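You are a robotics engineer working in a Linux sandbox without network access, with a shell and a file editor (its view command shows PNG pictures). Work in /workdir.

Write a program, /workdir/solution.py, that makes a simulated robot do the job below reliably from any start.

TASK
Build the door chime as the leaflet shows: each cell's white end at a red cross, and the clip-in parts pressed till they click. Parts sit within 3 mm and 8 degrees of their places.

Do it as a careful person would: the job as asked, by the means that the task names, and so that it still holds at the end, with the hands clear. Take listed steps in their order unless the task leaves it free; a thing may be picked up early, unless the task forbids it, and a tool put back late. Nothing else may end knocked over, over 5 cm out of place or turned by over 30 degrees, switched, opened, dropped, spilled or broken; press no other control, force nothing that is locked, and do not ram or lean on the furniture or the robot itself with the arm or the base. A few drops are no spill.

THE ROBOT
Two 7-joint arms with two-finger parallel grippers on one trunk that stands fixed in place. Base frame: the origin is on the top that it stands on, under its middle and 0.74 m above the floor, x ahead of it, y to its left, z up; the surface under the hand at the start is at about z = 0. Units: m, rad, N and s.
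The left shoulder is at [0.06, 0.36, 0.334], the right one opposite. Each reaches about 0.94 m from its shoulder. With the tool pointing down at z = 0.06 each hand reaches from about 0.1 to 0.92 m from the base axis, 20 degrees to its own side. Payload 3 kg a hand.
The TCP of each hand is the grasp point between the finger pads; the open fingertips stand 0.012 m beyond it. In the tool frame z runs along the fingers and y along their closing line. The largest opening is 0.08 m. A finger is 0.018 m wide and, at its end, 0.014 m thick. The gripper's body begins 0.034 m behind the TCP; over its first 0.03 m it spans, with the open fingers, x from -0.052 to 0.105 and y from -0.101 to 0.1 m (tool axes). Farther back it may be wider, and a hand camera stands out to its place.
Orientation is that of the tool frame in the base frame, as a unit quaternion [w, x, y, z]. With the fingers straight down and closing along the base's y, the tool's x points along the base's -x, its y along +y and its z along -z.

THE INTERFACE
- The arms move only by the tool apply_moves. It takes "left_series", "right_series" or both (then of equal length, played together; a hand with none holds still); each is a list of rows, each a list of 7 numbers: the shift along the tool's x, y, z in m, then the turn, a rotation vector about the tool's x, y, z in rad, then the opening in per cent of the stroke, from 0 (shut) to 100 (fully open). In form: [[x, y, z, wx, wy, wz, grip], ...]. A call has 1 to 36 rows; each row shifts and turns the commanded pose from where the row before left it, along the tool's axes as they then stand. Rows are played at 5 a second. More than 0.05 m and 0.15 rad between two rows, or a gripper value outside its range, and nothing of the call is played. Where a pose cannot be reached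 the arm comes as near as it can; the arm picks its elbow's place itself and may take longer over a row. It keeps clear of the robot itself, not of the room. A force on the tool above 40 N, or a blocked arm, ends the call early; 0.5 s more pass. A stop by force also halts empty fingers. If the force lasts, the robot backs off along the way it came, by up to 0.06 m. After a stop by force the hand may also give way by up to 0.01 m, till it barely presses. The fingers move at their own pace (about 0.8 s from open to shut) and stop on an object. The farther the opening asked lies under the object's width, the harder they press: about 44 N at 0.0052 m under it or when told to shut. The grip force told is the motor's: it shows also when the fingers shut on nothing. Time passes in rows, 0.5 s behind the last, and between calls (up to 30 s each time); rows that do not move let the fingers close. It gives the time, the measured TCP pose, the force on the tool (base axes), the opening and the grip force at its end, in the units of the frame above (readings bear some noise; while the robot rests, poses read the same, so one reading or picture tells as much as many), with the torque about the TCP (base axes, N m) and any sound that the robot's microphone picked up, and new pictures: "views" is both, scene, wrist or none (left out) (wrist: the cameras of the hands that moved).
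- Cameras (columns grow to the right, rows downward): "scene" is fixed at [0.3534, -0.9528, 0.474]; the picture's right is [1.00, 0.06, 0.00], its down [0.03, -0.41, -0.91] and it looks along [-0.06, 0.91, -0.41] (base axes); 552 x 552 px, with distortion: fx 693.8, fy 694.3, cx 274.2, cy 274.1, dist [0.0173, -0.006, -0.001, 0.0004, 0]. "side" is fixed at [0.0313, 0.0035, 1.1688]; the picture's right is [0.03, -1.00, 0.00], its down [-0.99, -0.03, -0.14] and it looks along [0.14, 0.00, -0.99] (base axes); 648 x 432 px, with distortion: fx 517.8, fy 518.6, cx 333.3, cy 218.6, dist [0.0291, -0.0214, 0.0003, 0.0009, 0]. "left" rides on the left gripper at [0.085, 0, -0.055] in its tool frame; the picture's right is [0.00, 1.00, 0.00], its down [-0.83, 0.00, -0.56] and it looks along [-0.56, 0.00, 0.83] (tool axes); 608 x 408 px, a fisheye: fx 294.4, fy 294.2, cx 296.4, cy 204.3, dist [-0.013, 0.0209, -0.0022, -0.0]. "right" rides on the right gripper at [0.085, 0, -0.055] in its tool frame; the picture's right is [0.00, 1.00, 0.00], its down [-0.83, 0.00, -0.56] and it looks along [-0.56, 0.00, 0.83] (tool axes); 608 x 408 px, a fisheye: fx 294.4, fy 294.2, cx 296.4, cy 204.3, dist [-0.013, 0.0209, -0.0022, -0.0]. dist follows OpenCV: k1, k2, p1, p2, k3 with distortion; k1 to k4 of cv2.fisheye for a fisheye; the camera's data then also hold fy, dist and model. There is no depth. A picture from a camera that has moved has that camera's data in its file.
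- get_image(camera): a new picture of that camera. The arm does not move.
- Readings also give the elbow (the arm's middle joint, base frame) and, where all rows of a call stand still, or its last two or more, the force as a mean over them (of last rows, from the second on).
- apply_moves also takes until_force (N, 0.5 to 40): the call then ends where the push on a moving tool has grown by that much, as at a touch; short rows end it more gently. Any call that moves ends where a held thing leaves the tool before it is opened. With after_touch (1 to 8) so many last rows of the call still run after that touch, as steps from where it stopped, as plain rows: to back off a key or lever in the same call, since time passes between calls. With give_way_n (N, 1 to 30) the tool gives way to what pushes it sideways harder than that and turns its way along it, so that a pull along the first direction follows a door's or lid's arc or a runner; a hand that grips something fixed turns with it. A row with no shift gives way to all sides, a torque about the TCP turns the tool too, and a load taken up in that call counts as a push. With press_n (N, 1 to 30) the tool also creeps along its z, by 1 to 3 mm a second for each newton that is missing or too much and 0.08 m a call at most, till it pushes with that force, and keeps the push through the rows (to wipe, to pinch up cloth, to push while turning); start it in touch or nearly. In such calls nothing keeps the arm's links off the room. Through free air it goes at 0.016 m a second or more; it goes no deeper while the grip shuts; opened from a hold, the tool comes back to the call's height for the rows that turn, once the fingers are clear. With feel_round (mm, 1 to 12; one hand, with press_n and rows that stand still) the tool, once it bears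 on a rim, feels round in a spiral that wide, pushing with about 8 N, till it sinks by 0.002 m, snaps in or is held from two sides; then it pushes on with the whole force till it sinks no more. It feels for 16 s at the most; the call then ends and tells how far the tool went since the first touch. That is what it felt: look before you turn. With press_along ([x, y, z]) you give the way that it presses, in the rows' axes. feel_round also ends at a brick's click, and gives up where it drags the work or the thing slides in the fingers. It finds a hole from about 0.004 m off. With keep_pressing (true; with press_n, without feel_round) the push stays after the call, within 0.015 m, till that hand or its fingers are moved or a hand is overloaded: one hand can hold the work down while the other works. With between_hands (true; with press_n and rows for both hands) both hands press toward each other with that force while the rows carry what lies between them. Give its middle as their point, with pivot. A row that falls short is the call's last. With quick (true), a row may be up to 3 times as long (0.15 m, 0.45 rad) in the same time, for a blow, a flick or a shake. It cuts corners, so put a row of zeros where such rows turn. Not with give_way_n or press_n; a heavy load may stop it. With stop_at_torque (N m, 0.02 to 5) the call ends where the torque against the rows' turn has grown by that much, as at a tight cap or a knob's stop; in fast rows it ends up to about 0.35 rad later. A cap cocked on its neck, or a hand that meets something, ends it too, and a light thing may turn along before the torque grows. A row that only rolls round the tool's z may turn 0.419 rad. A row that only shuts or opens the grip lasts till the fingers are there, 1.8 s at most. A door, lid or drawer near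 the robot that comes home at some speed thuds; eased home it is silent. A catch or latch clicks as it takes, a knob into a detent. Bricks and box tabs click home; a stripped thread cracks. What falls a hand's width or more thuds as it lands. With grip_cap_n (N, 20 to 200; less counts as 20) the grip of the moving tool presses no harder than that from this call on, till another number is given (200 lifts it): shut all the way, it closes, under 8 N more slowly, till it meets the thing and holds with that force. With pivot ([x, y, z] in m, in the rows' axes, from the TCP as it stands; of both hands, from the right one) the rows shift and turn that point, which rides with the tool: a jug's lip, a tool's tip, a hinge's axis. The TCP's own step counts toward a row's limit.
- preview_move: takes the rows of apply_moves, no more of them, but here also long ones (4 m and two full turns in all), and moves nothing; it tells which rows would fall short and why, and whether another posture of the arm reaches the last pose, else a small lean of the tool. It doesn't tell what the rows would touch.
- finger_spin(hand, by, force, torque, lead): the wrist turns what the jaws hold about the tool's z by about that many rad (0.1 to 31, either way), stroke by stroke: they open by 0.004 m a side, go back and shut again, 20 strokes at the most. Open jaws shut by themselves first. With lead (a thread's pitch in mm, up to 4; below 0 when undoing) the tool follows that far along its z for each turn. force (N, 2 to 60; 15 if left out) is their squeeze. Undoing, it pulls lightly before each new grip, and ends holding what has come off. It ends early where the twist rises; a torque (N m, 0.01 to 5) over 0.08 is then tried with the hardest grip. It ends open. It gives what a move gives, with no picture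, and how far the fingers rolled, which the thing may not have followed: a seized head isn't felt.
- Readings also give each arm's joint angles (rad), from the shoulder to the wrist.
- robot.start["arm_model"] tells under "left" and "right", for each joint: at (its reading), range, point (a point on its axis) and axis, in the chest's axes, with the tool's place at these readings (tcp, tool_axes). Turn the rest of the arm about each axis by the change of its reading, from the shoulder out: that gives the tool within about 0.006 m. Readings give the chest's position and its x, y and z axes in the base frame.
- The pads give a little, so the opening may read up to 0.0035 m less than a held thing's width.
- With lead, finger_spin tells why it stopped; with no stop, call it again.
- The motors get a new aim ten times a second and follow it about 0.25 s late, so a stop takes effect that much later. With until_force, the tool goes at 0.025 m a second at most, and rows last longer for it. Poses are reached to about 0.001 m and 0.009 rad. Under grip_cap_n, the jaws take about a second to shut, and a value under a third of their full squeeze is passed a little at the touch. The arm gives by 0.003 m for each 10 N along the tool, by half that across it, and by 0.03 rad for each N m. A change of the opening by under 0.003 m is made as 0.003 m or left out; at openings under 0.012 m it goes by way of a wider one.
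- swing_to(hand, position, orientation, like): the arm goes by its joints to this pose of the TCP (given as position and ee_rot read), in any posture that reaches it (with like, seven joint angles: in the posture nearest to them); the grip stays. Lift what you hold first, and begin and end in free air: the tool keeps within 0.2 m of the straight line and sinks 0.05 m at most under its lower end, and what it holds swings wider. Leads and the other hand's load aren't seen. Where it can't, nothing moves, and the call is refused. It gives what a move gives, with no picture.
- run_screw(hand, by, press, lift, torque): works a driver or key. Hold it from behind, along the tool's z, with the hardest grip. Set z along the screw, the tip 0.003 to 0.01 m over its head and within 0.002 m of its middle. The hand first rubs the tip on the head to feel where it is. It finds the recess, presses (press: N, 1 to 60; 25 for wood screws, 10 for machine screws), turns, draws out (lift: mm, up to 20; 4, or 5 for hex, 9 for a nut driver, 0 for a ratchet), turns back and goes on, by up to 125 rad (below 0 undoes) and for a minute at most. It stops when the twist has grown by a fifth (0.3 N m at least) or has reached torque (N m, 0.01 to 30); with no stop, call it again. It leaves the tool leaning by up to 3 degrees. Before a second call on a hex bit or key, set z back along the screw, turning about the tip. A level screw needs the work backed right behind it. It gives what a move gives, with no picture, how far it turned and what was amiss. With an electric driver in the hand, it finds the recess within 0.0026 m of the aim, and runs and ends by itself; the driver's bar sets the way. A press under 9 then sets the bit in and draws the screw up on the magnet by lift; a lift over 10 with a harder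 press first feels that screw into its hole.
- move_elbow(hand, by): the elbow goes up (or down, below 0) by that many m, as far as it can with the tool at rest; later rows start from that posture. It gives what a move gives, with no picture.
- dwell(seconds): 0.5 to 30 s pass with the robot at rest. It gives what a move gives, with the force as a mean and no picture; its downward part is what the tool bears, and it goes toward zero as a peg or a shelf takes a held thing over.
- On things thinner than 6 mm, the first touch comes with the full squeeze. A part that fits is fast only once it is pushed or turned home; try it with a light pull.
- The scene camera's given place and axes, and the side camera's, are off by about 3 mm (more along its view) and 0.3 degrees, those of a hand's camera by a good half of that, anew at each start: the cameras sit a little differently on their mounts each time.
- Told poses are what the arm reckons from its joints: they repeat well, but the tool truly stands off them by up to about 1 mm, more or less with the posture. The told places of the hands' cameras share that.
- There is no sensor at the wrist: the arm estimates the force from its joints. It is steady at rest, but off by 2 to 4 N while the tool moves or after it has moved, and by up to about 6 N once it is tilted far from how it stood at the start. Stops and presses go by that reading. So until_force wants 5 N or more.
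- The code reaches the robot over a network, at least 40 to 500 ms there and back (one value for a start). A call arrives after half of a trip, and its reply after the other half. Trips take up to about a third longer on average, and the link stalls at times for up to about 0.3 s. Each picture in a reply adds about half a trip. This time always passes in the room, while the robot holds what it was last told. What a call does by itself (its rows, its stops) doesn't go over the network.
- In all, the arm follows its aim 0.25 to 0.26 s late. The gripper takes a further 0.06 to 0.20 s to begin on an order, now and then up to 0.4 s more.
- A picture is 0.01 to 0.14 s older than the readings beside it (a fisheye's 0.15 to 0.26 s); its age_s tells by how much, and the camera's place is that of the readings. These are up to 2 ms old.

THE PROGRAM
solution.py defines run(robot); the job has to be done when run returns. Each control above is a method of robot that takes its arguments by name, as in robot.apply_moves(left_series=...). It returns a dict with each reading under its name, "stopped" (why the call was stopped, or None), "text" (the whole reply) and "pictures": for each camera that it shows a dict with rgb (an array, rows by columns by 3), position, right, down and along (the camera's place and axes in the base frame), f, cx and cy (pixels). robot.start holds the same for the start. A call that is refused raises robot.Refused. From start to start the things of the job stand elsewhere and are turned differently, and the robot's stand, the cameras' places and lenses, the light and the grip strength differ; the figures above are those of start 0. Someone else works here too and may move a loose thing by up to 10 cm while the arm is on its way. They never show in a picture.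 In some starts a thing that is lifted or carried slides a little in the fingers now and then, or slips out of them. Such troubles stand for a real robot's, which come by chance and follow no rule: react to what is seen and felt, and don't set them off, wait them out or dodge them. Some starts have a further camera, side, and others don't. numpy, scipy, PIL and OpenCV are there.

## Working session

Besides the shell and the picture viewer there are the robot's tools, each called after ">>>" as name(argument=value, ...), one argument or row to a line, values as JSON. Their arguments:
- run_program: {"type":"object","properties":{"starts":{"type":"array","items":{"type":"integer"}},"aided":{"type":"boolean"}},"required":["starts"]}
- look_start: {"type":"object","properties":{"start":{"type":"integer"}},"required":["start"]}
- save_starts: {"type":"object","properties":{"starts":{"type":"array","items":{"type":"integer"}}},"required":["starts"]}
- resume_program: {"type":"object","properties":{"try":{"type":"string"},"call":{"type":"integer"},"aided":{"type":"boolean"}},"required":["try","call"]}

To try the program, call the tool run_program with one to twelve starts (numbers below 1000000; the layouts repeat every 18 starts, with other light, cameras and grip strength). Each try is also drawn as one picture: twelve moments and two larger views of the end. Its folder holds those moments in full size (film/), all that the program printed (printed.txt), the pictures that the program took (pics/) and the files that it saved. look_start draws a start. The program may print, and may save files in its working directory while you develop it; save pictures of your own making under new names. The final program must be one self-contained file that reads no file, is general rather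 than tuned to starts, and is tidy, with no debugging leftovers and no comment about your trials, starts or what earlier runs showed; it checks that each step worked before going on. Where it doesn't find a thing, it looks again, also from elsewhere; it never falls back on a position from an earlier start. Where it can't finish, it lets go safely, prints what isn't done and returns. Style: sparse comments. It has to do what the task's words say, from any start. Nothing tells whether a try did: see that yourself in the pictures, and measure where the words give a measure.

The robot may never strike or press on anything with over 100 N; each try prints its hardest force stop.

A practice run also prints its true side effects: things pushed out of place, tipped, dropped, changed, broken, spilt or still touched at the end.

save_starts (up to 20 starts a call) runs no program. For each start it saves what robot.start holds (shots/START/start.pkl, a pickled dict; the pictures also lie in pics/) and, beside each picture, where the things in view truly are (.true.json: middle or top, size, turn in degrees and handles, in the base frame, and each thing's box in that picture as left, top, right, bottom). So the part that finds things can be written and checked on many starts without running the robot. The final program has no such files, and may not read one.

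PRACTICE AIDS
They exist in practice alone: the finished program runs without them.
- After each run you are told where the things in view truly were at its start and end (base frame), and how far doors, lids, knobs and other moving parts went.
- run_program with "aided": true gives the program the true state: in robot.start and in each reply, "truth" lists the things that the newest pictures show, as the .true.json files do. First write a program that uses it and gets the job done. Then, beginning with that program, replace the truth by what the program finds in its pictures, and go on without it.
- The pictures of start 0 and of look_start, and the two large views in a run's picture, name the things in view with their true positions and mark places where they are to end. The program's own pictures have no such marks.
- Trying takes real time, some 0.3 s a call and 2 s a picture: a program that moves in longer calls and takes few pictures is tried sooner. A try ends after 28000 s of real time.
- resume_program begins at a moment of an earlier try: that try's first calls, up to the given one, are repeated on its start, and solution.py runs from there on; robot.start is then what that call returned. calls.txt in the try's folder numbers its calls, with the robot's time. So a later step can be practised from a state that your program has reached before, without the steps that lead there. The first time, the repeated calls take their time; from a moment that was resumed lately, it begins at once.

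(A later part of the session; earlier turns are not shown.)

```bash
cd /workdir && cat src/f_move.py src/g_grips.py src/i_plan.py
```

```text
# ---------------------------------------------------------------- moving an arm

BERTH = 0.028
HOME = np.array([0, -0.45, 0, -2.35, 0, 1.9, 0])


class Trouble(Exception):
    """A step did not go as planned."""


def line(start, end, step=0.015, turn=0.07, extra_roll=0.0, bulge=(0, 0, 0), ease=False):
    """Poses from start (left out) to end; the roll about the tool's z may go the long way round."""
    *_, z, w = Rotation.from_matrix(start[:3, :3].T @ end[:3, :3]).as_quat(canonical=True)
    roll = 2 * np.arctan2(z, w) + extra_roll
    lean = Rotation.from_matrix(start[:3, :3].T @ end[:3, :3] @ rot(-roll * EZ)).as_rotvec()
    shift = end[:3, 3] - start[:3, 3]
    length = max((np.linalg.norm(shift) + 4 * np.linalg.norm(bulge)) / step, np.hypot(np.linalg.norm(lean), roll) / turn)
    count = int(length * (1.6 if ease else 1)) + 1
    shares = np.arange(1, count + 1) / count
    if ease:
        shares = (1 - np.cos(np.pi * shares)) / 2
    poses = np.tile(np.eye(4), (count, 1, 1))
    poses[:, :3, :3] = start[:3, :3] @ rot(np.outer(shares, lean)) @ rot(np.outer(shares, roll * EZ))
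    poses[:, :3, 3] = start[:3, 3] + np.outer(shares, shift) + np.outer(4 * shares * (1 - shares), bulge)
    return poses


def trace(room, starts, poses, hand, jump=0.3):
    """Follows the poses from each posture, as the robot's controller does; tells how many poses each one gets through."""
    chain, angles, path = room.chain, starts, []
    for pose in poses:
        angles = chain.follow(angles, pose)
        path.append(angles)
    path = np.stack(path, 1)
    slack = np.minimum(room.slack, chain.slack(starts) - 0.01)[:, None]
    least = np.minimum(0, room.arm_gaps(starts, hand) - MM)[:, None].repeat(len(poses), 1)
    fine = (chain.slack(path) > slack) & (np.abs(np.diff(path, axis=1, prepend=starts[:, None])).max(2) < jump)
    fine = np.logical_and.accumulate(fine, 1)
    if fine.any():
        fine[fine] = np.all(room.arm_gaps(path[fine], hand) > least[fine], 1)
    return path, np.logical_and.accumulate(fine, 1).sum(1)


def way_clear(room, start, way, length, boxes):
    """Poses along that way, as far as the boxes touch nothing and end no more hemmed in than they began."""
    poses = line(start, shifted(start, length * way))
    first, *gaps = room.tool_gaps(np.concatenate([start[None], poses]), boxes)
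    gaps = np.array(gaps[:np.argmin(np.r_[gaps, -1] > min(0, first - MM))])
    return poses[:np.max(np.flatnonzero(gaps > min(0.025, first - MM)), initial=-1) + 1]


def entries(room, goal, rise, hand, near=HOME, easy=False, every=3):
    """Postures in the open from which the arm can go to the rise above the goal, and straight down to it.

    easy: only such as are neither twisted nor close to the robot itself."""
    chain = room.chain
    angles = chain.postures(goal)
    angles = angles[(chain.slack(angles) > room.slack + 0.04) & ~(easy & (twist(angles) > 0))]
    if not len(angles) or (easy and hand.carried(goal[None]).gaps(TRUNK).min() < BERTH + 5 * MM):
        return []
    hover = shifted(goal, rise * EZ)
    upward = line(goal, hover)
    if room.tool_gaps(upward, hand).min() <= 0:
        return []
    poses = np.concatenate([upward, way_clear(room, hover, way_out(hover), 0.09, hand)])
    gaps = room.arm_gaps(angles, hand)
    costs = (np.abs(angles - near) + np.abs(angles - HOME) * [1, 0, 2, 0, 1, 0, 0.3]).sum(1)
    costs -= 8 * np.minimum(chain.slack(angles), 0.3) + 80 * np.minimum(gaps, (0.04, 0.06)).sum(1)
    roomy = np.all(gaps > (6 * MM, BERTH), 1) & (twist(angles) <= 0)
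    for chosen in [roomy, ~roomy & (gaps.min(1) > 0)][:2 - easy]:
        starts = angles[chosen][np.argsort(costs[chosen])[::every]]
        if len(starts):
            paths, counts = trace(room, starts, poses, hand, 0.15)
            enough = max(len(upward), counts.max() - 2)
            if counts.max() >= enough:
                return [path[count - 1] for path, count in zip(paths, counts) if count >= enough]
    return []


def joint_route(room, start, goals, hand, load, random, direct=True):
    """Postures to swing through, found by growing trees from both ends."""
    chain, goals = room.chain, goals[::len(goals) // 6 + 1]
    ends = np.array([start, goals[0]])
    gaps = np.r_[room.tool_gaps(chain.links(ends)[:, 7], load).min(), room.arm_gaps(ends, hand).min(0)]
    margin, *least = np.min([(0.03, 0.01, BERTH + 0.01), 0.8 * gaps, gaps - 2 * MM], 0)

    def free(first, second):
        path = np.linspace(first, second, int(np.abs(second - first).max() / 0.05) + 2)
        return np.all(room.arm_gaps(path, hand) > least) and room.tool_gaps(chain.links(path)[:, 7], load).min() > margin

    for goal in goals[:3 * direct]:
        if free(start, goal):
            return [goal]
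    trees = [[[start]], [[goal] for goal in goals]]
    for attempt in range(1000):
        side = attempt % 2
        branch = trees[side][int(random.random() ** 2 * len(trees[side]))]
        aim = np.where(random.random(7) < 0.5, HOME, trees[1 - side][0][0]) + random.normal(0, 0.4, 7)
        share = random.uniform(0, 0.7, 7) * (1 if attempt < 60 else random.uniform(0.1, 1))
        via = np.clip(branch[-1] + share * (aim - branch[-1]), chain.low + 0.1, chain.high - 0.1)
        if not free(branch[-1], via):
            continue
        trees[side].append(branch + [via])
        for other in sorted(trees[1 - side], key=lambda other: np.abs(other[-1] - via).max())[:2]:
            if free(via, other[-1]):
                route = branch + [via] + other[::-1]
                return (route[::-1] if side else route)[1:]
    return None


class Arm:
    """One arm: its readings, its camera, and moves that keep clear of a room."""

    def __init__(self, robot, side):
        self.robot, self.side = robot, side
        self.chain = Chain(side, robot.start["arm_model"][side])
        self.mount = CAMERA
        self.parking = np.array([0.9 if side == "left" else -0.9, -0.45, 0, -2.2, 0, 1.75, 0])
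        self.opening, self.held = 0.08, None
        self.random = np.random.default_rng(0)
        self.take(robot.start)

    def take(self, reply):
        def reading(name):
            return np.array(reply[f"{self.side}_{name}"], float)
        self.pose = frame(reading("position"), Rotation.from_quat(np.roll(reading("ee_rot"), -1)).as_matrix())
        self.angles, self.width = self.chain.angles(reading("joint angles")), float(reading("width"))
        return reply

    def parked(self):
        return gap(self.pose, self.chain.links(self.parking)[7])[0] < 0.03

    def strain(self, places):
        return np.abs(np.linalg.norm(places[..., :2] - self.chain.base[:2, 3], axis=-1) - 0.43)

    def boxes(self):
        """The hand, and the hand with what it holds."""
        hand = hand_boxes(max(self.width, self.opening))
        return hand, hand + Boxes.around(self.held.kind.shape.bounds, self.held.in_hand) if self.held else hand

    def series(self, poses):
        """The rows that take the tool through the poses."""
        grip = float(np.clip(self.opening / 0.08, 0, 1)) * 100
        steps = [step_between(np.eye(4), inverse(last) @ pose) for last, pose in zip([self.pose, *poses], poses)]
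        return [[*step.round(6).tolist(), grip] for step in steps]

    def play(self, poses, look=False, **options):
        """Takes the tool through the poses, and stops where the robot stops it; look: with a picture at the end."""
        rows = self.series(list(poses) + look * [poses[-1]])
        for first in range(0, len(rows), 36):
            views = "wrist" if look and first + 36 >= len(rows) else "none"
            try:
                reply = self.take(self.robot.apply_moves(**{f"{self.side}_series": rows[first:first + 36]}, views=views, **options))
            except self.robot.Refused as refusal:
                raise Trouble(f"the {self.side} arm cannot make that move: {refusal}") from None
            if reply["stopped"]:
                break
        return reply

    def glide(self, poses, look=False, **options):
        reply = self.play(poses, look, **options)
        if reply["stopped"]:
            raise Trouble(f"the {self.side} arm stopped: {reply['stopped']}")
        return self.view(reply) if look else None

    def view(self, reply):
        return View(reply["pictures"][self.side], self.pose, self.width, self.mount)

    def rise(self, height, opening=None, look=False):
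        """Goes straight up, after the fingers have gone to that opening."""
        poses = list(line(self.pose, shifted(self.pose, height * EZ), 0.03, ease=True))
        if opening is not None:
            self.opening, poses = opening, [self.pose] + poses
        return self.glide(poses, look)

    def draw_back(self):
        """Goes up and then toward the shoulder, away from whatever stands at the back of the table."""
        high = shifted(self.pose, max(0.36 - self.pose[2, 3], 0) * EZ)
        inward = (self.chain.base[:3, 3] - high[:3, 3]) * [1, 1, 0]
        back = shifted(high, inward * np.clip((0.46 - high[0, 3]) / inward[0], 0, 1))
        self.glide([*line(self.pose, high, 0.03), *line(high, back, 0.04)])

    def swing(self, angles, stride=0.9):
        for posture in np.linspace(self.angles, angles, int(np.abs(angles - self.angles).max() / stride) + 2)[1:]:
            tool = self.chain.links(posture)[7]
            try:
                reply = self.take(self.robot.swing_to(
                    hand=self.side, position=tool[:3, 3].tolist(), like=self.chain.readings(posture),
                    orientation=np.roll(Rotation.from_matrix(tool[:3, :3]).as_quat(), 1).tolist()))
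            except self.robot.Refused as refusal:
                note('   refused', self.side, self.angles.round(2).tolist(), posture.round(2).tolist(), refusal)
                return stride > 0.3 and self.swing(angles, stride / 2)
            if reply["stopped"]:
                raise Trouble(f"the {self.side} arm stopped: {reply['stopped']}")
        return True

    def preview(self, poses):
        """What the robot itself says about going through the poses."""
        try:
            return self.robot.preview_move(**{f"{self.side}_series": self.series(poses)})["text"]
        except self.robot.Refused as refusal:
            return str(refusal)

    def straight_way(self, room, hover, goal):
        """Poses that lead to the hover without a change of posture, and leave the way down to the goal open."""
        hand, load = self.boxes()
        margin = min(0.015, 0.8 * room.tool_gaps(np.array([self.pose, hover]), load).min())
        outward = unit(((self.pose[:3, 3] + hover[:3, 3]) / 2 - self.chain.base[:3, 3]) * [1, 1, 0])
        for step, up, out in ((0.045, 0, 0), (0.02, 0, 0), (0.045, 0.04, 0), (0.045, 0.1, 0.04), (0.045, 0.05, 0.12)):
            for extra_roll in (0, 2 * np.pi, -2 * np.pi):
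                poses = line(self.pose, hover, step, 3.1 * step, extra_roll, up * EZ + out * outward, ease=True)
                if len(poses) > 68 or room.tool_gaps(poses, load).min() <= margin:
                    continue
                whole = np.concatenate([poses, line(hover, goal)])
                (path,), (count,) = trace(room, self.angles[None], whole, hand)
                if count < len(whole) or (twist(path).max() > 0.2 and gap(self.pose, hover)[0] > 0.11):
                    continue
                poses = poses[::-2][::-1]
                near_base = min(way_out(pose)[2] for pose in whole) < 1 or room.arm_gaps(path, hand)[:, 1].min() < BERTH
                if not near_base or "fall short" not in self.preview([*poses, goal]):
                    return poses
                note('   preview', self.preview([*poses, goal]))
        return None

    def back_off(self, room, length, way=EZ):
        """Goes that way as far as there is room, up to the length."""
        hand, load = self.boxes()
        poses = way_clear(room, self.pose, way, length, load)
        count = trace(room, self.angles[None], poses, hand)[1][0] if len(poses) > 1 else 0
        if count > 1:
            self.glide(line(self.pose, poses[count - 1], 0.03, ease=True))

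    def swing_clear(self, room, goals):
        """Gets the tool into the open and swings to one of the postures; where the robot refuses that, by another route."""
        for level in (0.19, 0.3, 0.4, 0.4) if goals else ():
            if way_out(self.pose)[2] < 1:
                self.back_off(room, 0.1, way_out(self.pose))
            self.back_off(room, np.clip(level - self.pose[2, 3], 0, 0.15))
            route = joint_route(room, self.angles, goals, *self.boxes(), self.random, direct=level < 0.4)
            if route and all(self.swing(posture) for posture in route):
                return
        raise Trouble(f"no way for the {self.side} arm")

    def travel(self, room, goal, rise=0.0):
        """Goes to a pose the rise above the goal, in a posture from which the goal can be reached; gives the view there."""
        hover = shifted(goal, rise * EZ)
        for attempt in range(4):
            way = self.straight_way(room, hover, goal)
            if way is None:
                postures = entries(room, goal, rise, self.boxes()[0], self.angles, every=1)
                self.swing_clear(room, postures[attempt * len(postures) // 4:])
                way = self.straight_way(room, hover, goal)
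            if way is not None:
                view = self.glide(way, look=True, quick=True)
                if np.dot(gap(self.pose, hover), (1, 0.2)) < 0.012:
                    return view
        raise Trouble(f"no way for the {self.side} arm")

    def lower(self, goal, force=7.0, slowly=0.0):
        """Goes over the goal and down to it, the last stretch slowly, unless it meets something; tells whether it heard a click."""
        height = self.pose[2, 3] - goal[2, 3]
        over, low = (shifted(goal, min(rest, height) * EZ) for rest in (max(height - 0.01, slowly), slowly))
        stretches = [(self.pose, over, 0.005), (over, low, 0.005), (low, goal, 0.0017)]
        poses = [pose for start, end, step in stretches if max(gap(start, end)) > 1e-5 for pose in line(start, end, step, 0.03)]
        reply = self.play(poses or [goal], until_force=force)
        if self.held and "left the tool" in str(reply["stopped"]):
            raise Trouble(f"the {self.held.kind.name} has slipped out of the fingers")
        return any(sound in str(reply.get("heard")) for sound in ("snap", "click"))


# ---------------------------------------------------------------- ways to hold a part

AXES = [sign * axis for axis in np.eye(3) for sign in (1, -1)]
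PAD = np.stack(np.meshgrid(np.linspace(-8, 8, 7), 0, np.linspace(-4, 11.5, 11)), -1).reshape(-1, 3) * MM
SKEWS = sorted(itertools.product((0, 20, -20, -28, 35, -35, 44, 52), (0, 15, -15, 30, -30, 37, -37), (0, 9, -9, 18, -18)),
               key=lambda skew: np.abs(skew) @ (0.3, 1, 2.5))


class Grip:
    """A pose of the tool in a part's frame, the part's width there, and how far to open for it.

    shut: that pose once the pads have turned the part square to themselves."""

    def __init__(self, kind, pose, across, opening):
        self.pose, self.width, self.opening = pose, 2 * kind.body @ np.abs(across), min(opening, 0.08)
        squaring = Rotation.align_vectors([across], [pose[:3, 1]])[0].as_matrix()
        offset = squaring @ (pose[:3, 3] - kind.centre)
        self.shut = frame(kind.centre + offset - across * (offset @ across), squaring @ pose[:3, :3])


def up_axis(pose):
    return max(AXES, key=lambda axis: pose[2, :3] @ axis)


def tool_axes(closing, back):
    return np.c_[np.cross(back, closing), closing, -back]


def best_hold(kind, across, axes, ups, play):
    """The grip with these tool axes that has the most pad on the part and keeps the hand off the table under each up axis."""
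    half, slant = kind.body @ np.abs(across), across @ axes[:, 1]
    width = 2 * half / slant + 0.018 * abs(across @ axes[:, 0]) + 0.008 * abs(across @ axes[:, 2])
    steps = np.stack(np.meshgrid(np.arange(-14, 15, 1.5), 0, np.arange(-30, 5)), -1).reshape(-1, 3) * MM @ axes.T
    steps -= np.outer((steps + 0.008 * axes[:, 2]) @ across / slant, axes[:, 1])
    hand = hand_boxes(min(width + play, 0.08))
    for up in ups:
        steps = steps[(kind.centre + steps) @ up + hand.lowest(axes.T @ up).min() > (kind.shape.corners @ up).min() + 1.8 * MM]
    pads = steps[:, None] + PAD @ axes.T
    faces = np.array([pads + ((side * half - pads @ across) / slant)[..., None] * axes[:, 1] for side in (1, -1)])
    overlap = np.all(np.abs(faces) <= kind.body + 1e-6, (0, 3)).mean(1)
    own = Boxes.around(kind.shape.bounds)
    for index in np.argsort(4 * np.linalg.norm(steps, axis=1) - overlap):
        if overlap[index] < 0.2 or width > 0.074:
            break
        pose = frame(kind.centre + steps[index], axes)
        if hand_boxes(width + 6 * MM).carried(pose[None]).gaps(own).min() > 1.4 * MM:
            return Grip(kind, pose, across, width + play)
    return None


@functools.cache
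def turning_grips(kind, up, new_up):
    """Grips that pick a part up with one axis up and put it down with another; the tool leans between the two."""
    up, new_up = np.array(up), np.array(new_up)
    grips = [best_hold(kind, across, tool_axes(across, np.cos(lean) * up + np.sin(lean) * new_up), (up, new_up), 0.012)
             for lean in np.radians([35, 55, 45]) for across in AXES if abs(up @ new_up) + abs(across @ up) + abs(across @ new_up) < 0.5]
    return [grip for grip in grips if grip]


@functools.cache
def shifting_grips(kind, up, skew):
    """Grips that only move a part; skew: the tool's lean, and how far it is turned and tipped against the part's sides."""
    up, (lean, turn, tip) = np.array(up), np.radians(skew)
    grips = [best_hold(kind, across, rot(turn * up) @ rot(tip * np.cross(across, up)) @ rot(lean * across) @ tool_axes(across, up), (up,), 0.009)
             for across in AXES if abs(across @ up) < 0.5]
    return [grip for grip in grips if grip]


def table_grips(kind, up, new_up):
    if up @ new_up < 0.5:
        return turning_grips(kind, tuple(up), tuple(new_up))
    return (grip for skew in SKEWS for grip in shifting_grips(kind, tuple(up), skew))


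@functools.cache
def turns_needed(kind, up, limit=2):
    """How many quarter turns stand a part up; 9 if there is no way."""
    if up[2] > 0.5:
        return 0
    if limit == 0 or kind.body @ np.abs(up) > 0.05:
        return 9
    return min([1 + turns_needed(kind, tuple(axis), limit - 1) for axis in AXES if turning_grips(kind, up, tuple(axis))] + [9])


@functools.cache
def seat_grips(kind):
    """Grips from straight above for putting a part in. A bar is taken so that one end lies under the camera."""
    across, width = np.eye(3)[kind.seat_axis], 2 * kind.body[kind.seat_axis]
    asides = (0, 3 * MM, -3 * MM) if kind is MOUNT else (kind.body[0] - 0.075,) if kind in BARS else (0,)
    return [Grip(kind, frame(kind.seat_height * EZ, tool_axes(sign * across, EZ)) @ frame(aside * EX), sign * across, width + 0.012)
            for aside in asides for sign in (1, -1)]


# ---------------------------------------------------------------- planning a part's way to its place

RISE = 0.05
YAWS = np.arange(0, 360, 30) * DEG


class Move:
    """One pick and one put: the arm, its grip, and the part's pose afterwards (seat: that pose on the plate)."""

    def __init__(self, arm, grip, pose, seat=None):
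        self.arm, self.grip, self.pose, self.seat = arm, grip, pose, seat


class Planner:
    """Finds moves for a part. shunned: (arm, tool pose) pairs that are not to be used; easy: in easy postures only."""

    def __init__(self, bench, part, shunned=(), easy=False):
        self.bench, self.part, self.kind, self.shunned, self.easy = bench, part, part.kind, shunned, easy
        self.rooms = {arm: bench.room(arm, part, planning=True) for arm in bench.arms}
        self.reached, self.planned, self.last_moves = {}, {}, []
        self.spots = bench.spots(self.rooms[bench.arms[0]], part.centre)

    def reaches(self, arm, tool, opening, margin=1.5 * MM, easy=True):
        room, hand = self.rooms[arm], hand_boxes(opening)
        key = (arm.side, tool.round(4).tobytes(), opening)
        if hand.carried(tool[None]).gaps(room.detail).min() < margin:
            return False
        if any(arm is other and np.dot(gap(tool, pose), (1, 0.05)) < 0.01 for other, pose in self.shunned):
            return False
        if key not in self.reached:
            self.reached[key] = (len(self.reached) < (400 if self.easy else 1500) and len(entries(room, tool, RISE, hand, easy=easy and self.easy)) > 0
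                                 and (way_out(tool)[2] == 1 or self.bench.allows(arm, tool)))
        return self.reached[key]

    def seatings(self, place):
        """The ways to hold the part in its seat; where the hand has no room for that, it goes in a little tipped."""
        plate = self.bench.plate
        for tips in ((0,), (6, -6, 9, -9)):
            moves = [Move(arm, grip, plate @ seat, seat) for tip in tips for grip in seat_grips(self.kind)
                     for arm in self.bench.arms_for(plate[:3, 3])
                     for seat in [place @ twin @ frame(axes=rot(tip * DEG * EX)) for twin in self.kind.twins]
                     if self.reaches(arm, shifted(plate @ seat @ grip.pose, self.kind.let_go * EZ), grip.width + 4 * MM, 0.5 * MM, False)]
            if moves:
                break
        return moves

    def first_move(self, pose, spare):
        """spare: how many moves may come before the seating."""
        key = (pose.round(4).tobytes(), spare)
        if key not in self.planned:
            last = (move for move in self.last_moves if pose[2, 2] > 0.95 and self.reaches(move.arm, pose @ move.grip.pose, move.grip.opening))
            ups = [up for up in sorted(AXES, key=lambda up: turns_needed(self.kind, tuple(up))) if turns_needed(self.kind, tuple(up)) < spare]
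            staged = (move for up in ups for move in self.stagings(pose, up) if self.first_move(move.pose, spare - 1))
            self.planned[key] = next(itertools.chain(last, staged), None)
        return self.planned[key]

    def stagings(self, pose, new_up):
        """Moves to a free spot on the table that leave the part with that axis up."""
        picks = ((arm, grip) for grip in table_grips(self.kind, up_axis(pose), new_up) for arm in self.bench.arms_for(pose[:3, 3])
                 if self.reaches(arm, pose @ grip.pose, grip.opening))
        for arm, grip in itertools.islice(picks, 3):
            for target in self.puts(arm, pose @ grip.pose, grip.shut, grip.opening, new_up):
                yield Move(arm, grip, target)

    def puts(self, arm, tool, hold, opening, up):
        """Poses on the table at which the arm can put the part down; hold: the tool's pose in the part's frame."""
        for spot in sorted(self.spots, key=lambda spot: arm.strain(spot) > 0.25):
            for target in sorted([self.kind.resting(up, yaw, spot) for yaw in YAWS], key=lambda target: gap(tool, target @ hold)[1]):
                if self.reaches(arm, target @ hold, opening, 8 * MM):
                    yield target

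    def toward(self, place):
        """The first of the fewest moves that stand the part up and bring it to that place on the plate, or None."""
        self.last_moves = self.seatings(place)
        least = turns_needed(self.kind, tuple(up_axis(self.part.pose)))
        spares = range(least, min(least + 3, 5)) if self.last_moves else ()
        return next(filter(None, (self.first_move(self.part.pose, spare) for spare in spares)), None)

    def aside(self):
        """A move that only takes the part out of the way, or None."""
        return next(self.stagings(self.part.pose, up_axis(self.part.pose)), None)
```

```bash
cd /workdir && cat exp/log.py && wc -l fake.py && cat fake.py | head -330
```

```text
import pickle, time, os
np.set_printoptions(precision=2, suppress=True, linewidth=200)
_log = open('log.txt', 'w', buffering=1); _clock = [0.0]; _count = [0]; _t0 = time.time(); B = [None]
def _show(a):
    if isinstance(a, np.ndarray) and a.shape == (6,): return '[%s mm | %s deg]' % (' '.join('%.1f' % v for v in a[:3] * 1e3), ' '.join('%.1f' % v for v in a[3:] / DEG))
    if isinstance(a, np.ndarray) and a.shape == (3,): return '(%s)' % ' '.join('%.0f' % v for v in a) if np.abs(a).sum() == 1 else '(%s mm)' % ' '.join('%.1f' % v for v in a * 1e3)
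    if isinstance(a, (float, np.floating)): return '%.3g' % a
    if isinstance(a, tuple): return '<' + ' '.join(map(_show, a)) + '>'
    return str(a)
def note(*a):
    print('%6.1f' % _clock[0], *map(_show, a), file=_log)
_print = print
def print(*a, **k):
    _print(*a, **k)
    if 'file' not in k: note('PRINT', *a)
_snap = Arm.view
def _view(self, reply):
    view = _snap(self, reply); b = B[0]
    if not os.environ.get('NOSAVE'):
      with open('v%03d.pkl' % _count[0], 'wb') as f:
        pickle.dump(dict(image=view.image.clip(0, 255).astype(np.uint8), focal=view.focal, centre=view.centre, dist=view.dist, tool=view.tool, tcp=self.pose, angles=self.angles, mount=view.mount, width=self.width, side=self.side,
                         held=self.held and (self.held.kind.name, self.held.in_hand), plate=b.plate, loose=[(p.kind.name, p.pose) for p in b.loose], seated=[(k.name, s) for k, s in b.seated], leaflet=b.leaflet), f)
    note('  [v%03d] %s real %.0f cpu %.0f' % (_count[0], self.side, time.time() - _t0, time.process_time())); _count[0] += 1
    return view
Arm.view = _view
_take = Arm.take
def _taken(self, reply):
    _clock[0] = reply['clock']
    if reply.get('stopped') or reply.get('heard'):
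        note('   stop:', reply.get('stopped'), '| heard:', reply.get('heard'), '| F', np.array(reply[self.side + '_ft_force']).round(1).tolist(), 'z %.1f w %.1f' % (reply[self.side + '_position'][2] * 1e3, reply[self.side + '_width'] * 1e3))
    return _take(self, reply)
Arm.take = _taken
_init = Bench.__init__
def _made(self, robot):
    B[0] = self; _init(self, robot)
Bench.__init__ = _made
def _logged(cls, name):
    inner = getattr(cls, name)
    def outer(self, *a, **k):
        t = time.process_time()
        try:
            result = inner(self, *a, **k)
        except Trouble as trouble:
            note('    !', name, 'raised', trouble); raise
        if time.process_time() - t > 3 and cls is Planner or name in ('swing',): note('    .', name, getattr(self, 'side', ''), 'cpu', time.process_time() - t, result is not False)
        return result
    setattr(cls, name, outer)
for _c, _n in ((Arm, 'swing_clear'), (Arm, 'travel'), (Planner, 'toward'), (Scout, 'look'), (Scout, 'search'), (Builder, 'set_down')): _logged(_c, _n)
_sc = Arm.swing_clear
def _swing_clear(self, room, goals):
    state = dict(side=self.side, angles=self.angles, pose=self.pose, room=room, goals=goals, boxes=self.boxes())
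    try:
        return _sc(self, room, goals)
    except Trouble:
        state['room'] = dict(detail=vars(room.detail), bulk=vars(room.bulk), other=room.other); state['boxes'] = [vars(b) for b in state['boxes']]
        pickle.dump(state, open('noway%04d.pkl' % _clock[0], 'wb')); note('    noway goals', len(goals), self.angles.round(2).tolist(), self.pose[:3, 3]); raise
Arm.swing_clear = _swing_clear
218 fake.py
"""Offline stand-in for the robot: python fake.py START [faults] ; logs in /tmp/fk/START*/log.txt"""
import os,sys,pickle,time,glob
os.environ['OMP_NUM_THREADS']='1'
import numpy as np, cv2
cv2.setNumThreads(1)
from truth import things
W='/workdir'
def load():
    code=''.join(open(f).read() for f in sorted(glob.glob(W+'/src/*.py')))+open(W+'/exp/log.py').read()
    open('S.py','w').write(code); sys.path.insert(0,os.getcwd()); sys.dont_write_bytecode=True
    import S; return S
def world(S,s):
    T=things(s)
    KN={'bar mount':S.MOUNT,'striker coil':S.COIL,'terminal block':S.TERMINAL,'chime cell':S.CELL,'cell strap':S.STRAP,'short resonator':S.SHORT_RESONATOR,'long resonator':S.LONG_RESONATOR,'long tone bar':S.LONG_BAR,'short tone bar':S.SHORT_BAR}
    OFF={S.MOUNT:180,S.COIL:0,S.TERMINAL:0,S.SHORT_RESONATOR:270,S.LONG_RESONATOR:270}
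    bar=[t for t in T if t['name']=='long tone bar'][0]['centre']
    pl=[t for t in T if 'back plate' in t['name']] or [dict(centre=[bar[0]-.105,bar[1]-.285,0],yaw=-90)]
    plate=S.frame(np.r_[pl[0]['centre'][:2],S.PLATE_TOP],S.yawed(pl[0]['yaw']*S.DEG))
    t=[t for t in T if 'leaflet' in t['name']][0]; R=S.yawed(t['yaw']*S.DEG); leaflet=S.frame(np.r_[t['centre'][:2],0]-R@[0,.0965,0],R)
    parts=[]
    for t in T:
        if t['name'] in KN:
            k=KN[t['name']]; c=np.array(t['centre']); floor=S.TRAY_FLOOR if k is S.CELL else S.RACK_FLOOR if k in S.BARS else 0
            yaw=(t['yaw']+(90 if k is S.CELL else 0))*S.DEG
            if k in OFF:
                q=k.resting(k.rests[0],0,c); yaw=(t['yaw']+OFF[k])*S.DEG-np.arctan2(q[1,2],q[0,2])
            p=S.Part(k,k.resting(k.rests[0],yaw,c,floor)); p.state='loose'; parts.append(p)
    return plate,leaflet,parts
class Fake:
    class Refused(Exception): pass
    def __init__(r,S,s,faults,seed):
        r.S=S; r.rng=np.random.default_rng(seed); r.faults=faults
        r.start=pickle.load(open(f'{W}/shots/{s}/start.pkl','rb')); r.st={k:v for k,v in r.start.items() if k not in('pictures','truth')}
        r.c={k:S.Chain(k,r.start['arm_model'][k]) for k in ('left','right')}
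        r.q={k:r.c[k].angles(r.start[k+'_joint angles']) for k in r.c}
        r.w={k:.08 for k in r.c}; r.held={k:None for k in r.c}
        r.mount={k:S.nudged(S.CAMERA,r.rng.normal(0,[.0015]*3+[.0025]*3)) for k in r.c}
        r.plate,r.leaflet,r.parts=world(S,s)
        missing=S.KIT-__import__('collections').Counter(p.kind for p in r.parts)
        r.fixed=[]
        for p in r.parts:
            base=p.pose@S.frame()
            if p.kind is S.CELL: r.fixed.append((S.Shape([S.block((-43,43),(-18,18),(-4,0),'wood')]+[S.block((-43,43),(14*k,18*k),(0,6),'wood') for k in(1,-1)]),base))
            if p.kind in S.BARS: r.fixed.append((S.Shape([S.block((x-8,x+8),(-25,25),(-6,0),'wood') for x in(50,-50)]+[S.block((x-8,x+8),(2*k,8*k),(0,7),'wood') for x in(50,-50) for k in(1,-1)]),base))
        r.fixed.append((S.Shape([S.block((-35,35),(-17,17),(0,60),'yellow')]),S.frame(r.plate[:3,3]*[1,1,0]+[.375,-.58,0])))
        r.fixed.append((S.Shape([S.Prism([(0,0),(193,0),(145,265)],0,S.about(210),'white')]),r.leaflet))
        for k in missing.elements():
            p=S.Part(k,k.resting(k.rests[0],r.rng.uniform(0,6),r.free_spot(r.plate[:3,3],.5))); p.state='loose'; r.parts.append(p)
        r.snap={k:r.rng.uniform(8,28) for k in S.KIT}
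        P=r.start['pictures']['right']; r.cam={k:P[k] for k in('f','fy','cx','cy','dist')}
        v=r.mkview('right'); v.tool=np.eye(4); v.mount=np.eye(4)
        r.local=v.rays(np.stack(np.meshgrid(np.arange(608.),np.arange(408.)),-1)).astype(np.float32)
        r.cpu=time.process_time(); r.said=set(); r.rows=0
    def free_spot(r,near,radius,without=None):
        S=r.S; boxes=S.TRUNK+S.leaflet_boxes(r.leaflet)+S.bulk_box(S.PLATE,r.plate)
        for sh,po in r.fixed+[(p.kind.shape,p.pose) for p in r.parts if p is not without]: boxes=boxes+S.bulk_box(sh,po)
        for _ in range(300):
            c=np.r_[near[:2]+r.rng.uniform(-radius,radius,2),.01]
            if np.linalg.norm(c[:2]-near[:2])<radius and c[0]>.09 and boxes.distances(c[None]).min()>(without.kind.shape.radius+.01 if without else .06): return c
    def log(r,*a): r.S.note('      FAKE',*a)
    def tool(r,k): return r.c[k].links(r.q[k])[7]
    def mkview(r,k):
        S=r.S; v=S.View.__new__(S.View); v.focal=np.array([r.cam['f'],r.cam['fy']]); v.centre=np.array([r.cam['cx'],r.cam['cy']]); v.dist=np.array(r.cam['dist'],float)
        v.tool=r.tool(k); v.mount=r.mount[k]; return v
    def picture(r,k):
        S=r.S; v=r.mkview(k); P=v.pose; o=P[:3,3]; rays=r.local@P[:3,:3].T.astype(np.float32)
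        depth=o[2]/np.maximum(-rays[...,2],1e-6); hit=o+rays*depth[...,None]
        im=S.SHADES[S.WOOD,0]*(1+.05*np.sin(hit[...,1:2]*200))
        off=(hit[...,0]>r.plate[0,3]+.47)|(np.abs(hit[...,1]-r.plate[1,3])>.71)|(hit[...,0]<-.2); im[off]=(150,150,140); depth=depth+.007
        hb=S.hand_boxes(r.w[k]); hand=S.Shape([S.block(*[(1e3*(c-h*.98),1e3*(c+h*.98)) for c,h in zip(C,H)],'black') for C,H in zip(hb.centres[4:],hb.halves[4:])]+[S.block((-25,25),(-100,100),(-60,-34),'white')])
        for sh,po in [(S.PLATE,r.plate),(hand,v.tool)]+r.fixed+[(p.kind.shape,p.pose) for p in r.parts]:
            oo=S.apply(S.inverse(po),o)
            for pr in sh.prisms:
                e=pr.edges; pts=S.apply(po,(e[:,:1]+(e[:,1:]-e[:,:1])*np.linspace(0,1,7)[:,None]).reshape(-1,3))
                if ((pts-o)@P[:3,2]).max()<0: continue
                px=v.project(pts); lo=np.maximum(px.min(0)-4,0).astype(int); hi=np.minimum(px.max(0)+5,(608,408)).astype(int)
                if (hi<=lo).any(): continue
                sl=np.s_[lo[1]:hi[1],lo[0]:hi[0]]
                N=pr.planes[:,:3]@po[:3,:3].T; slope=rays[sl]@N.T.astype(np.float32)+1e-9; reach=(pr.planes[:,3]-pr.planes[:,:3]@oo).astype(np.float32)/slope
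                ent=np.where(slope<0,reach,-np.inf); enter=ent.max(-1); leave=np.where(slope>0,reach,np.inf).min(-1)
                m=(enter<leave)&(enter>0)&(enter<depth[sl]); f=ent.argmax(-1)[m]
                col=S.shaded(np.full(len(N),S.PAINTS.index(pr.paint)),N[:,2])*(1+.12*N[:,:1]+.06*N[:,1:2])
                if po is r.leaflet: col[:]=(190,185,175)
                depth[sl][m]=enter[m]; im[sl][m]=col[f]
        im=cv2.GaussianBlur(im.astype(np.float32),(0,0),.7)+r.rng.normal(0,2,im.shape)
        T=S.shifted(v.tool@S.CAMERA,[.001,0,.001])
        return dict(r.cam,rgb=im.clip(0,255).astype(np.uint8),position=T[:3,3],right=T[:3,0],down=T[:3,1],along=T[:3,2])
    def begin(r):
        r.st['clock']+=min(time.process_time()-r.cpu,30); r.st['stopped']=None; r.st['heard']=None; r.st['pictures']={}
    def rep(r,k):
        T=r.tool(k); r.st[k+'_position']=T[:3,3]; r.st[k+'_ee_rot']=np.roll(r.S.Rotation.from_matrix(T[:3,:3]).as_quat(),1); r.st[k+'_joint angles']=r.c[k].readings(r.q[k]); r.st[k+'_width']=r.w[k]
        r.cpu=time.process_time(); return dict(r.st)
    def seat_near(r,p,pose,side=.0018):
        S=r.S
        for kind,seat in S.STEPS:
            if kind is p.kind:
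                for tw in kind.twins:
                    goal=r.plate@seat@tw; d=pose[:3,3]-goal[:3,3]
                    turn=S.turn_between(kind,pose,goal) if kind is S.CELL else S.gap(pose,goal)[1]
                    if np.abs(d@goal[:3,:2]).max()<side and -.02<d[2]<.014 and turn<.2: return goal,d[2]
        return None,None
    def obstacles(r,without=()):
        S=r.S; L=[('plate',S.PLATE,r.plate)]+[('fixed',*f) for f in r.fixed[:-1]]+[(p.kind.name,p.kind.shape,p.pose) for p in r.parts if p not in without]
        return [(n,S.Boxes.around(sh.bounds,po),sh,po) for n,sh,po in L]+[('leaflet',S.leaflet_boxes(r.leaflet),None,None)]
    def touching(r,k,T,obst):
        S=r.S; p=r.held[k]; boxes=S.hand_boxes(round(r.w[k],4)).carried(T[None])
        if p:
            goal,h=r.seat_near(p,T@p.in_hand)
            if goal is None: boxes=boxes+S.Boxes.around(p.kind.shape.bounds,T@p.in_hand,-.0004)
        if boxes.lowest().min()<-.0002: return 'table'
        for n,b,sh,po in obst:
            if sh is not None and np.linalg.norm(S.apply(po,sh.middle)-T[:3,3])>sh.radius+.17: continue
            if boxes.gaps(b).min()<-.0004: return n
    def grip(r,k,aim):
        S=r.S; T=r.tool(k); p=r.held[k]
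        if p:
            if aim>r.w[k]+.002: r.release(k); r.w[k]=aim
            return
        if aim<r.w[k]-1e-4:
            for p in r.parts:
                L=S.inverse(T)@p.pose; c=S.apply(L,p.kind.centre); ax=max(S.AXES,key=lambda a:(L[:3,:3]@a)[1]); width=2*p.kind.body@np.abs(ax)
                if np.linalg.norm(c)>.1 or aim>width or abs(c[1])>r.w[k]/2 or width>r.w[k]+.001: continue
                sq=S.Rotation.align_vectors([S.EY],[L[:3,:3]@ax])[0].as_matrix()@L[:3,:3]; L=S.frame(c*[1,0,1]-sq@p.kind.centre,sq)
                inside=np.all(np.abs(S.apply(S.inverse(L),S.PAD)-p.kind.centre)<p.kind.body,1).mean()
                if inside>.08:
                    r.held[k]=p; p.in_hand=L; p.state='held'; r.w[k]=width-r.rng.uniform(.0005,.002); r.log('grasp',p.kind.name,'pad %.2f'%inside); return
        r.w[k]=aim
    def release(r,k,dropped=False):
        S=r.S; p,r.held[k]=r.held[k],None; goal,h=r.seat_near(p,p.pose,.004 if p.kind in S.BARS else .0018)
        if p.state=='seated': p.pose=goal; return
        if goal is not None and not dropped:
            clip=p.kind.clips; p.pose=S.shifted(goal,.0025*clip*S.EZ); p.state='perched' if clip else 'seated'; r.log('released in seat',p.kind.name,p.state); return
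        low=S.Boxes.around(p.kind.shape.bounds,p.pose).lowest().min(); up=S.up_axis(p.pose); c=p.centre
        along=S.EX if abs(up[0])<.5 else S.EY; a=p.pose[:3,:3]@along; yaw=np.arctan2(a[1],a[0])
        if low>.012:
            r.log('FALL',p.kind.name,low); up=p.kind.rests[r.rng.integers(len(p.kind.rests))]; yaw+=r.rng.normal(0,.7)
            for rad in (.05,.1,.2,.3):
                spot=r.free_spot(c,rad,p)
                if spot is not None: c=spot; break
            r.st['heard']='thud'
        p.pose=p.kind.resting(up,yaw,c); p.state='loose'
    def mishaps(r,k,dt):
        S=r.S; p=r.held[k]; T=r.tool(k)
        if p and p.state=='held' and T[2,3]>.07:
            if 's' in r.faults and r.rng.random()<dt/25:
                step=np.r_[0,0,-r.rng.uniform(.001,.004),0,0,0]; step[:3]=T[:3,:3].T@step[:3]; step[1]=0; step[4]=r.rng.normal(0,.05); p.in_hand=S.nudged(p.in_hand,step); r.log('SLIDE',p.kind.name,step)
            if 'd' in r.faults and p.kind not in S.BARS and r.rng.random()<dt/70:
                r.release(k,True); r.w[k]=0.0; r.st['stopped']='the held thing left the tool'; return True
        if not p and 'm' in r.faults and r.rng.random()<dt/25:
            near=[p for p in r.parts if p.state=='loose' and p.kind not in S.BARS+(S.CELL,) and .03<np.linalg.norm(p.centre-T[:3,3])<.12]
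            if near:
                p=near[0]; c=r.free_spot(p.centre,.1,p)
                if c is not None: r.log('MOVED',p.kind.name,c-p.centre); p.pose=S.nudged(p.pose,np.r_[(c-p.centre)[:2],0,0,0,r.rng.normal(0,.3)])
    def apply_moves(r,views='none',until_force=None,quick=False,**kw):
        S=r.S; r.begin(); k='left' if 'left_series' in kw else 'right'; rows=np.array(kw.pop(k+'_series')); assert not kw,kw
        f=3 if quick else 1
        if not 0<len(rows)<=36 or np.linalg.norm(rows[:,:3],axis=1).max()>.05*f or np.linalg.norm(rows[:,3:6],axis=1).max()>.15*f: raise r.Refused('row too long')
        T=r.tool(k); r.st['clock']+=.8
        for row in rows:
            dt=max(.2,np.linalg.norm(row[:3])/.025 if until_force else 0)
            if abs(row[6]*.0008-r.w[k])>.003 and not(r.held[k] and row[6]==0):
                if not row[:6].any(): dt+=.6
                r.grip(k,row[6]*.0008)
            r.st['clock']+=dt
            goal=T@S.frame(row[:3],S.rot(row[3:6])); obst=r.obstacles([r.held[k]])
            for P in S.line(T,goal,.0005 if until_force else .01,.1):
                p=r.held[k]; down=P[2,3]<r.tool(k)[2,3]-1e-6
                if p and until_force and down:
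                    seat,h=r.seat_near(p,P@p.in_hand)
                    if seat is not None and p.kind.clips and h<.0025 and p.state=='held':
                        if until_force>r.snap[p.kind]: p.state='seated'; r.st['heard']='snap'; r.log('snap',p.kind.name,S.step_between(seat,P@p.in_hand))
                        else: r.st['stopped']='force'; break
                    if seat is not None and h<0: r.st['stopped']='force'; break
                hit=r.touching(k,P,obst) if until_force or P[2,3]<.25 else None
                if hit and until_force and down:
                    top=[p for p in r.parts if p.kind.name==hit and p.state=='perched' and np.linalg.norm((p.centre-P[:3,3])[:2])<.02]
                    if top and until_force>r.snap[top[0].kind]:
                        top[0].state='seated'; top[0].pose=S.shifted(top[0].pose,-.0025*S.EZ); r.st['heard']='snap'; obst=r.obstacles(); r.log('pressed',hit)
                    else: r.st['stopped']='force'; r.log('touch',hit); break
                elif hit and (hit,round(r.st['clock']/10)) not in r.said: r.said.add((hit,round(r.st['clock']/10))); r.log('COLLISION',hit,P[:3,3])
                q=r.c[k].follow(r.q[k][None],P)[0]
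                if r.c[k].slack(q)<0: r.log('JOINT LIMIT'); q=np.clip(q,r.c[k].low,r.c[k].high)
                r.q[k]=q
                if p and p.state=='held': p.pose=r.tool(k)@p.in_hand
            T=goal
            if r.st['stopped'] or (row[:6].any() and r.mishaps(k,dt)): break
        if views!='none': r.st['pictures']={k:r.picture(k)}; r.st['clock']+=.2
        return r.rep(k)
    def clear(r,k,q):
        S=r.S; o='left' if k=='right' else 'right'; N=S.Boxes.around([]); room=S.Room(r.c[k],N,N,N,r.c[o].links(r.q[o]),False); h=S.hand_boxes(.03)
        return (room.arm_gaps(q,h)[:,1]>.008)&(h.carried(r.c[k].links(q)[:,7]).gaps(S.TRUNK).reshape(len(q),-1).min(1)>.02)
    def preview_move(r,**kw):
        S=r.S; r.begin(); (key,rows),=kw.items(); k=key[:-7]; assert len(rows)<=36; T=r.tool(k); q=r.q[k][None]; ok=True
        for row in np.array(rows):
            G=T@S.frame(row[:3],S.rot(row[3:6]))
            for P in S.line(T,G,.02,.1) if ok else ():
                q=r.c[k].follow(q,P); ok=ok and r.c[k].slack(q)[0]>0 and r.clear(k,q)[0]
            T=G
        q=r.c[k].postures(T); r.st['clock']+=.2; r.cpu=time.process_time()
        return dict(text='every row is in reach' if ok else 'would fall short: '+('another posture' if len(q) and r.clear(k,q).any() else 'no clear posture'))
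    def get_image(r,camera):
        r.begin(); r.st['clock']+=.4; r.st['pictures']={camera:r.picture(camera)}; return r.rep(camera)
    def swing_to(r,hand,like,**kw):
        r.begin(); k=hand; q=r.c[k].angles(like)
        if not r.clear(k,np.linspace(r.q[k],q,12)[1:]).all(): raise r.Refused('meets itself')
        dt=.9+1.35*np.abs(q-r.q[k]).max(); r.st['clock']+=dt+.3; obst=r.obstacles([r.held[k]])
        for a in np.linspace(r.q[k],q,12):
            r.q[k]=a; T=r.tool(k); hit=r.touching(k,T,obst)
            if hit: r.log('COLLISION in swing',hit,T[:3,3])
            if r.held[k]: r.held[k].pose=T@r.held[k].in_hand
        r.mishaps(k,dt); return r.rep(k)
if __name__=='__main__':
    s=int(sys.argv[1]); faults=sys.argv[2] if len(sys.argv)>2 else '-'; seed=int(sys.argv[3]) if len(sys.argv)>3 else 0
    d=f'/tmp/fk/{s}{faults}{seed}'; os.makedirs(d,exist_ok=True); T=things(s); things=lambda s:T
    os.chdir(d); S=load(); r=Fake(S,s,faults,seed*100+s); t=time.time()
    S.run(r)
    log=open('log.txt').read()
    print('RESULT',s,faults,seed,'seated',sum(p.state=='seated' for p in r.parts),'clock %.0f real %.0f'%(r.st['clock'],time.time()-t),{w:log.count(w) for w in('no way','refused','preview','again','COLLISION','JOINT LIMIT','FALL','MOVED','SLIDE','[v') if w in log})
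```

```bash
cd /workdir && cat dev.py && cat picks.py | head -60 && cat x.py | head -60; ls runs
```

```text
import glob,os,pickle,sys
_g={}
def load_src(parts='abcdefghijkl'):
    code=''.join(open(f).read() for f in sorted(glob.glob('/workdir/src/*.py')) if os.path.basename(f)[0] in parts)
    open('/tmp/S.py','w').write(code)
    sys.path.insert(0,'/tmp'); sys.dont_write_bytecode=True
    import S; return S
S=load_src()
globals().update({k:v for k,v in vars(S).items() if not k.startswith('__')})
def pic(f):
    d=pickle.load(open(f,'rb')); return list(d['pictures'].values())[0]
def save(f,im): cv2.imwrite(f,np.ascontiguousarray(np.clip(im,0,255).astype(np.uint8)[...,::-1]))
def draw(view,items,k=3,centre=None,size=(200,150),gamma=0.8,raw=False):
    """items: (outline,pose)"""
    if centre is None: x0,y0,size=0,0,view.image.shape[1::-1]
    else: x0,y0=int(centre[0]-size[0]/2),int(centre[1]-size[1]/2)
    M=np.array([[k,0,-x0*k+(k-1)/2],[0,k,-y0*k+(k-1)/2]],float)
    im=cv2.warpAffine(view.image,M,(int(size[0]*k),int(size[1]*k)),flags=cv2.INTER_CUBIC)
    im=(255*(np.clip(im,0,255)/255)**gamma).astype(np.uint8)
    for o,pose in items:
        p=view.project(apply(pose,o.points))@M[:,:2].T+M[:,2]
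        ok=np.ones(len(p),bool) if raw else (np.abs(o.misfit(pose))<1)&(o.strength>0.2)
        for q,g in zip(p,ok): cv2.circle(im,(int(q[0]*16),int(q[1]*16)),14,(0,255,255) if g else (255,0,255),-1,cv2.LINE_AA,4)
    return im
def grid(ims,n):
    ims=list(ims)
    while len(ims)%n: ims.append(ims[0]*0)
    return np.vstack([np.hstack(ims[i:i+n]) for i in range(0,len(ims),n)])
np.set_printoptions(precision=2,suppress=True,linewidth=160)
def loadv(f):
    d=pickle.load(open(f,'rb')); v=View.__new__(View); v.image=d['image'].astype(np.float32)
    for k in ('focal','centre','dist','tool','mount'): setattr(v,k,d[k])
    v.hand=hand_shape(d['width']); v.d=d; return v
KINDS={k.name:k for k in KIT}
def scene_of(v,skip=None):
    d=v.d; L=[(PLATE,d['plate'])]+[(KINDS[n].shape,d['plate']@s) for n,s in d['seated']]+[(KINDS[n].shape,p) for i,(n,p) in enumerate(d['loose']) if i!=skip]
    return L
def overlay(v,shape,poses,others,k=4,size=(130,110)):
    c=v.project(apply(poses[0],shape.middle)); out=[draw(v,[],k,c,size,0.6)]
    for p in poses:
        o=Outline(v,shape,p,others,3.0); o.search(p,2); out.append(draw(v,[(o,p)],k,c,size,0.6))
    return out
def mm(s): return '[%s | %s]'%(' '.join('%5.1f'%x for x in s[:3]*1e3),' '.join('%5.1f'%x for x in s[3:]/DEG))
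from dev import *
import re,glob
def picks(runs):
    """(run, kind, locate view, grip view, [plate views]) of each seat pick"""
    out=[]
    for r in runs:
        cur=None; last=None
        for l in open(r+'/log.txt'):
            m=re.search(r'\[v(\d+)\]',l)
            if m: last=int(m.group(1)); continue
            w=l.split()
            if len(w)<2: continue
            if w[1]=='move':
                name=re.search(r'move (.*) (left|right)',l).group(1); cur=dict(run=r,kind=KINDS[name],loc=None,grip=None,plate=[],push=[]) if w[-1]=='True' else None
                if cur: out.append(cur)
            elif cur is None: continue
            elif w[1]=='locate' and cur['loc'] is None: cur['loc']=last
            elif w[1]=='hold':
                if cur['grip'] is None: cur['grip']=last
                else: cur['plate'].append(last)
            elif w[1]=='push' and w[2]=='15': cur['push'].append(float(w[5]))
            elif w[1]=='PRINT': cur=None
    return [p for p in out if p['grip'] is not None]
def V(p,i): return loadv(f"{p['run']}/v{i:03d}.pkl")
def setup(p):
    k=p['kind']; a,g=V(p,p['loc']),V(p,p['grip'])
    near=lambda v:min((i for i,(n,q) in enumerate(v.d['loose']) if n==k.name),key=lambda i:np.linalg.norm(v.d['loose'][i][1][:2,3]-v.tool[:2,3]))
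    i=near(a); return k,a,g,g.d['loose'][near(g)][1],scene_of(a,i)
from cal import *
for kinds in ([MOUNT],[SHORT_RESONATOR,LONG_RESONATOR],[COIL],[TERMINAL],[STRAP],[CELL]):
    r=stats(kinds,kinds[0].name); print('      min q',np.nanmin(r[:,3:],0),'p-g',r[:,2])
002_start10
003_start3
005_start3
006_start3
007_start3
008_start3
009_start3
010_start3
011_start0
011_start1
011_start10
011_start13
011_start15
011_start16
011_start2
011_start4
011_start5
011_start6
011_start7
011_start9
012_start0
012_start1
012_start2
012_start4
013_start0
014_start0
015_start1
015_start4
016_start1
017_start36
017_start37
017_start38
017_start39
018_start3
019_start3
020_start4
```

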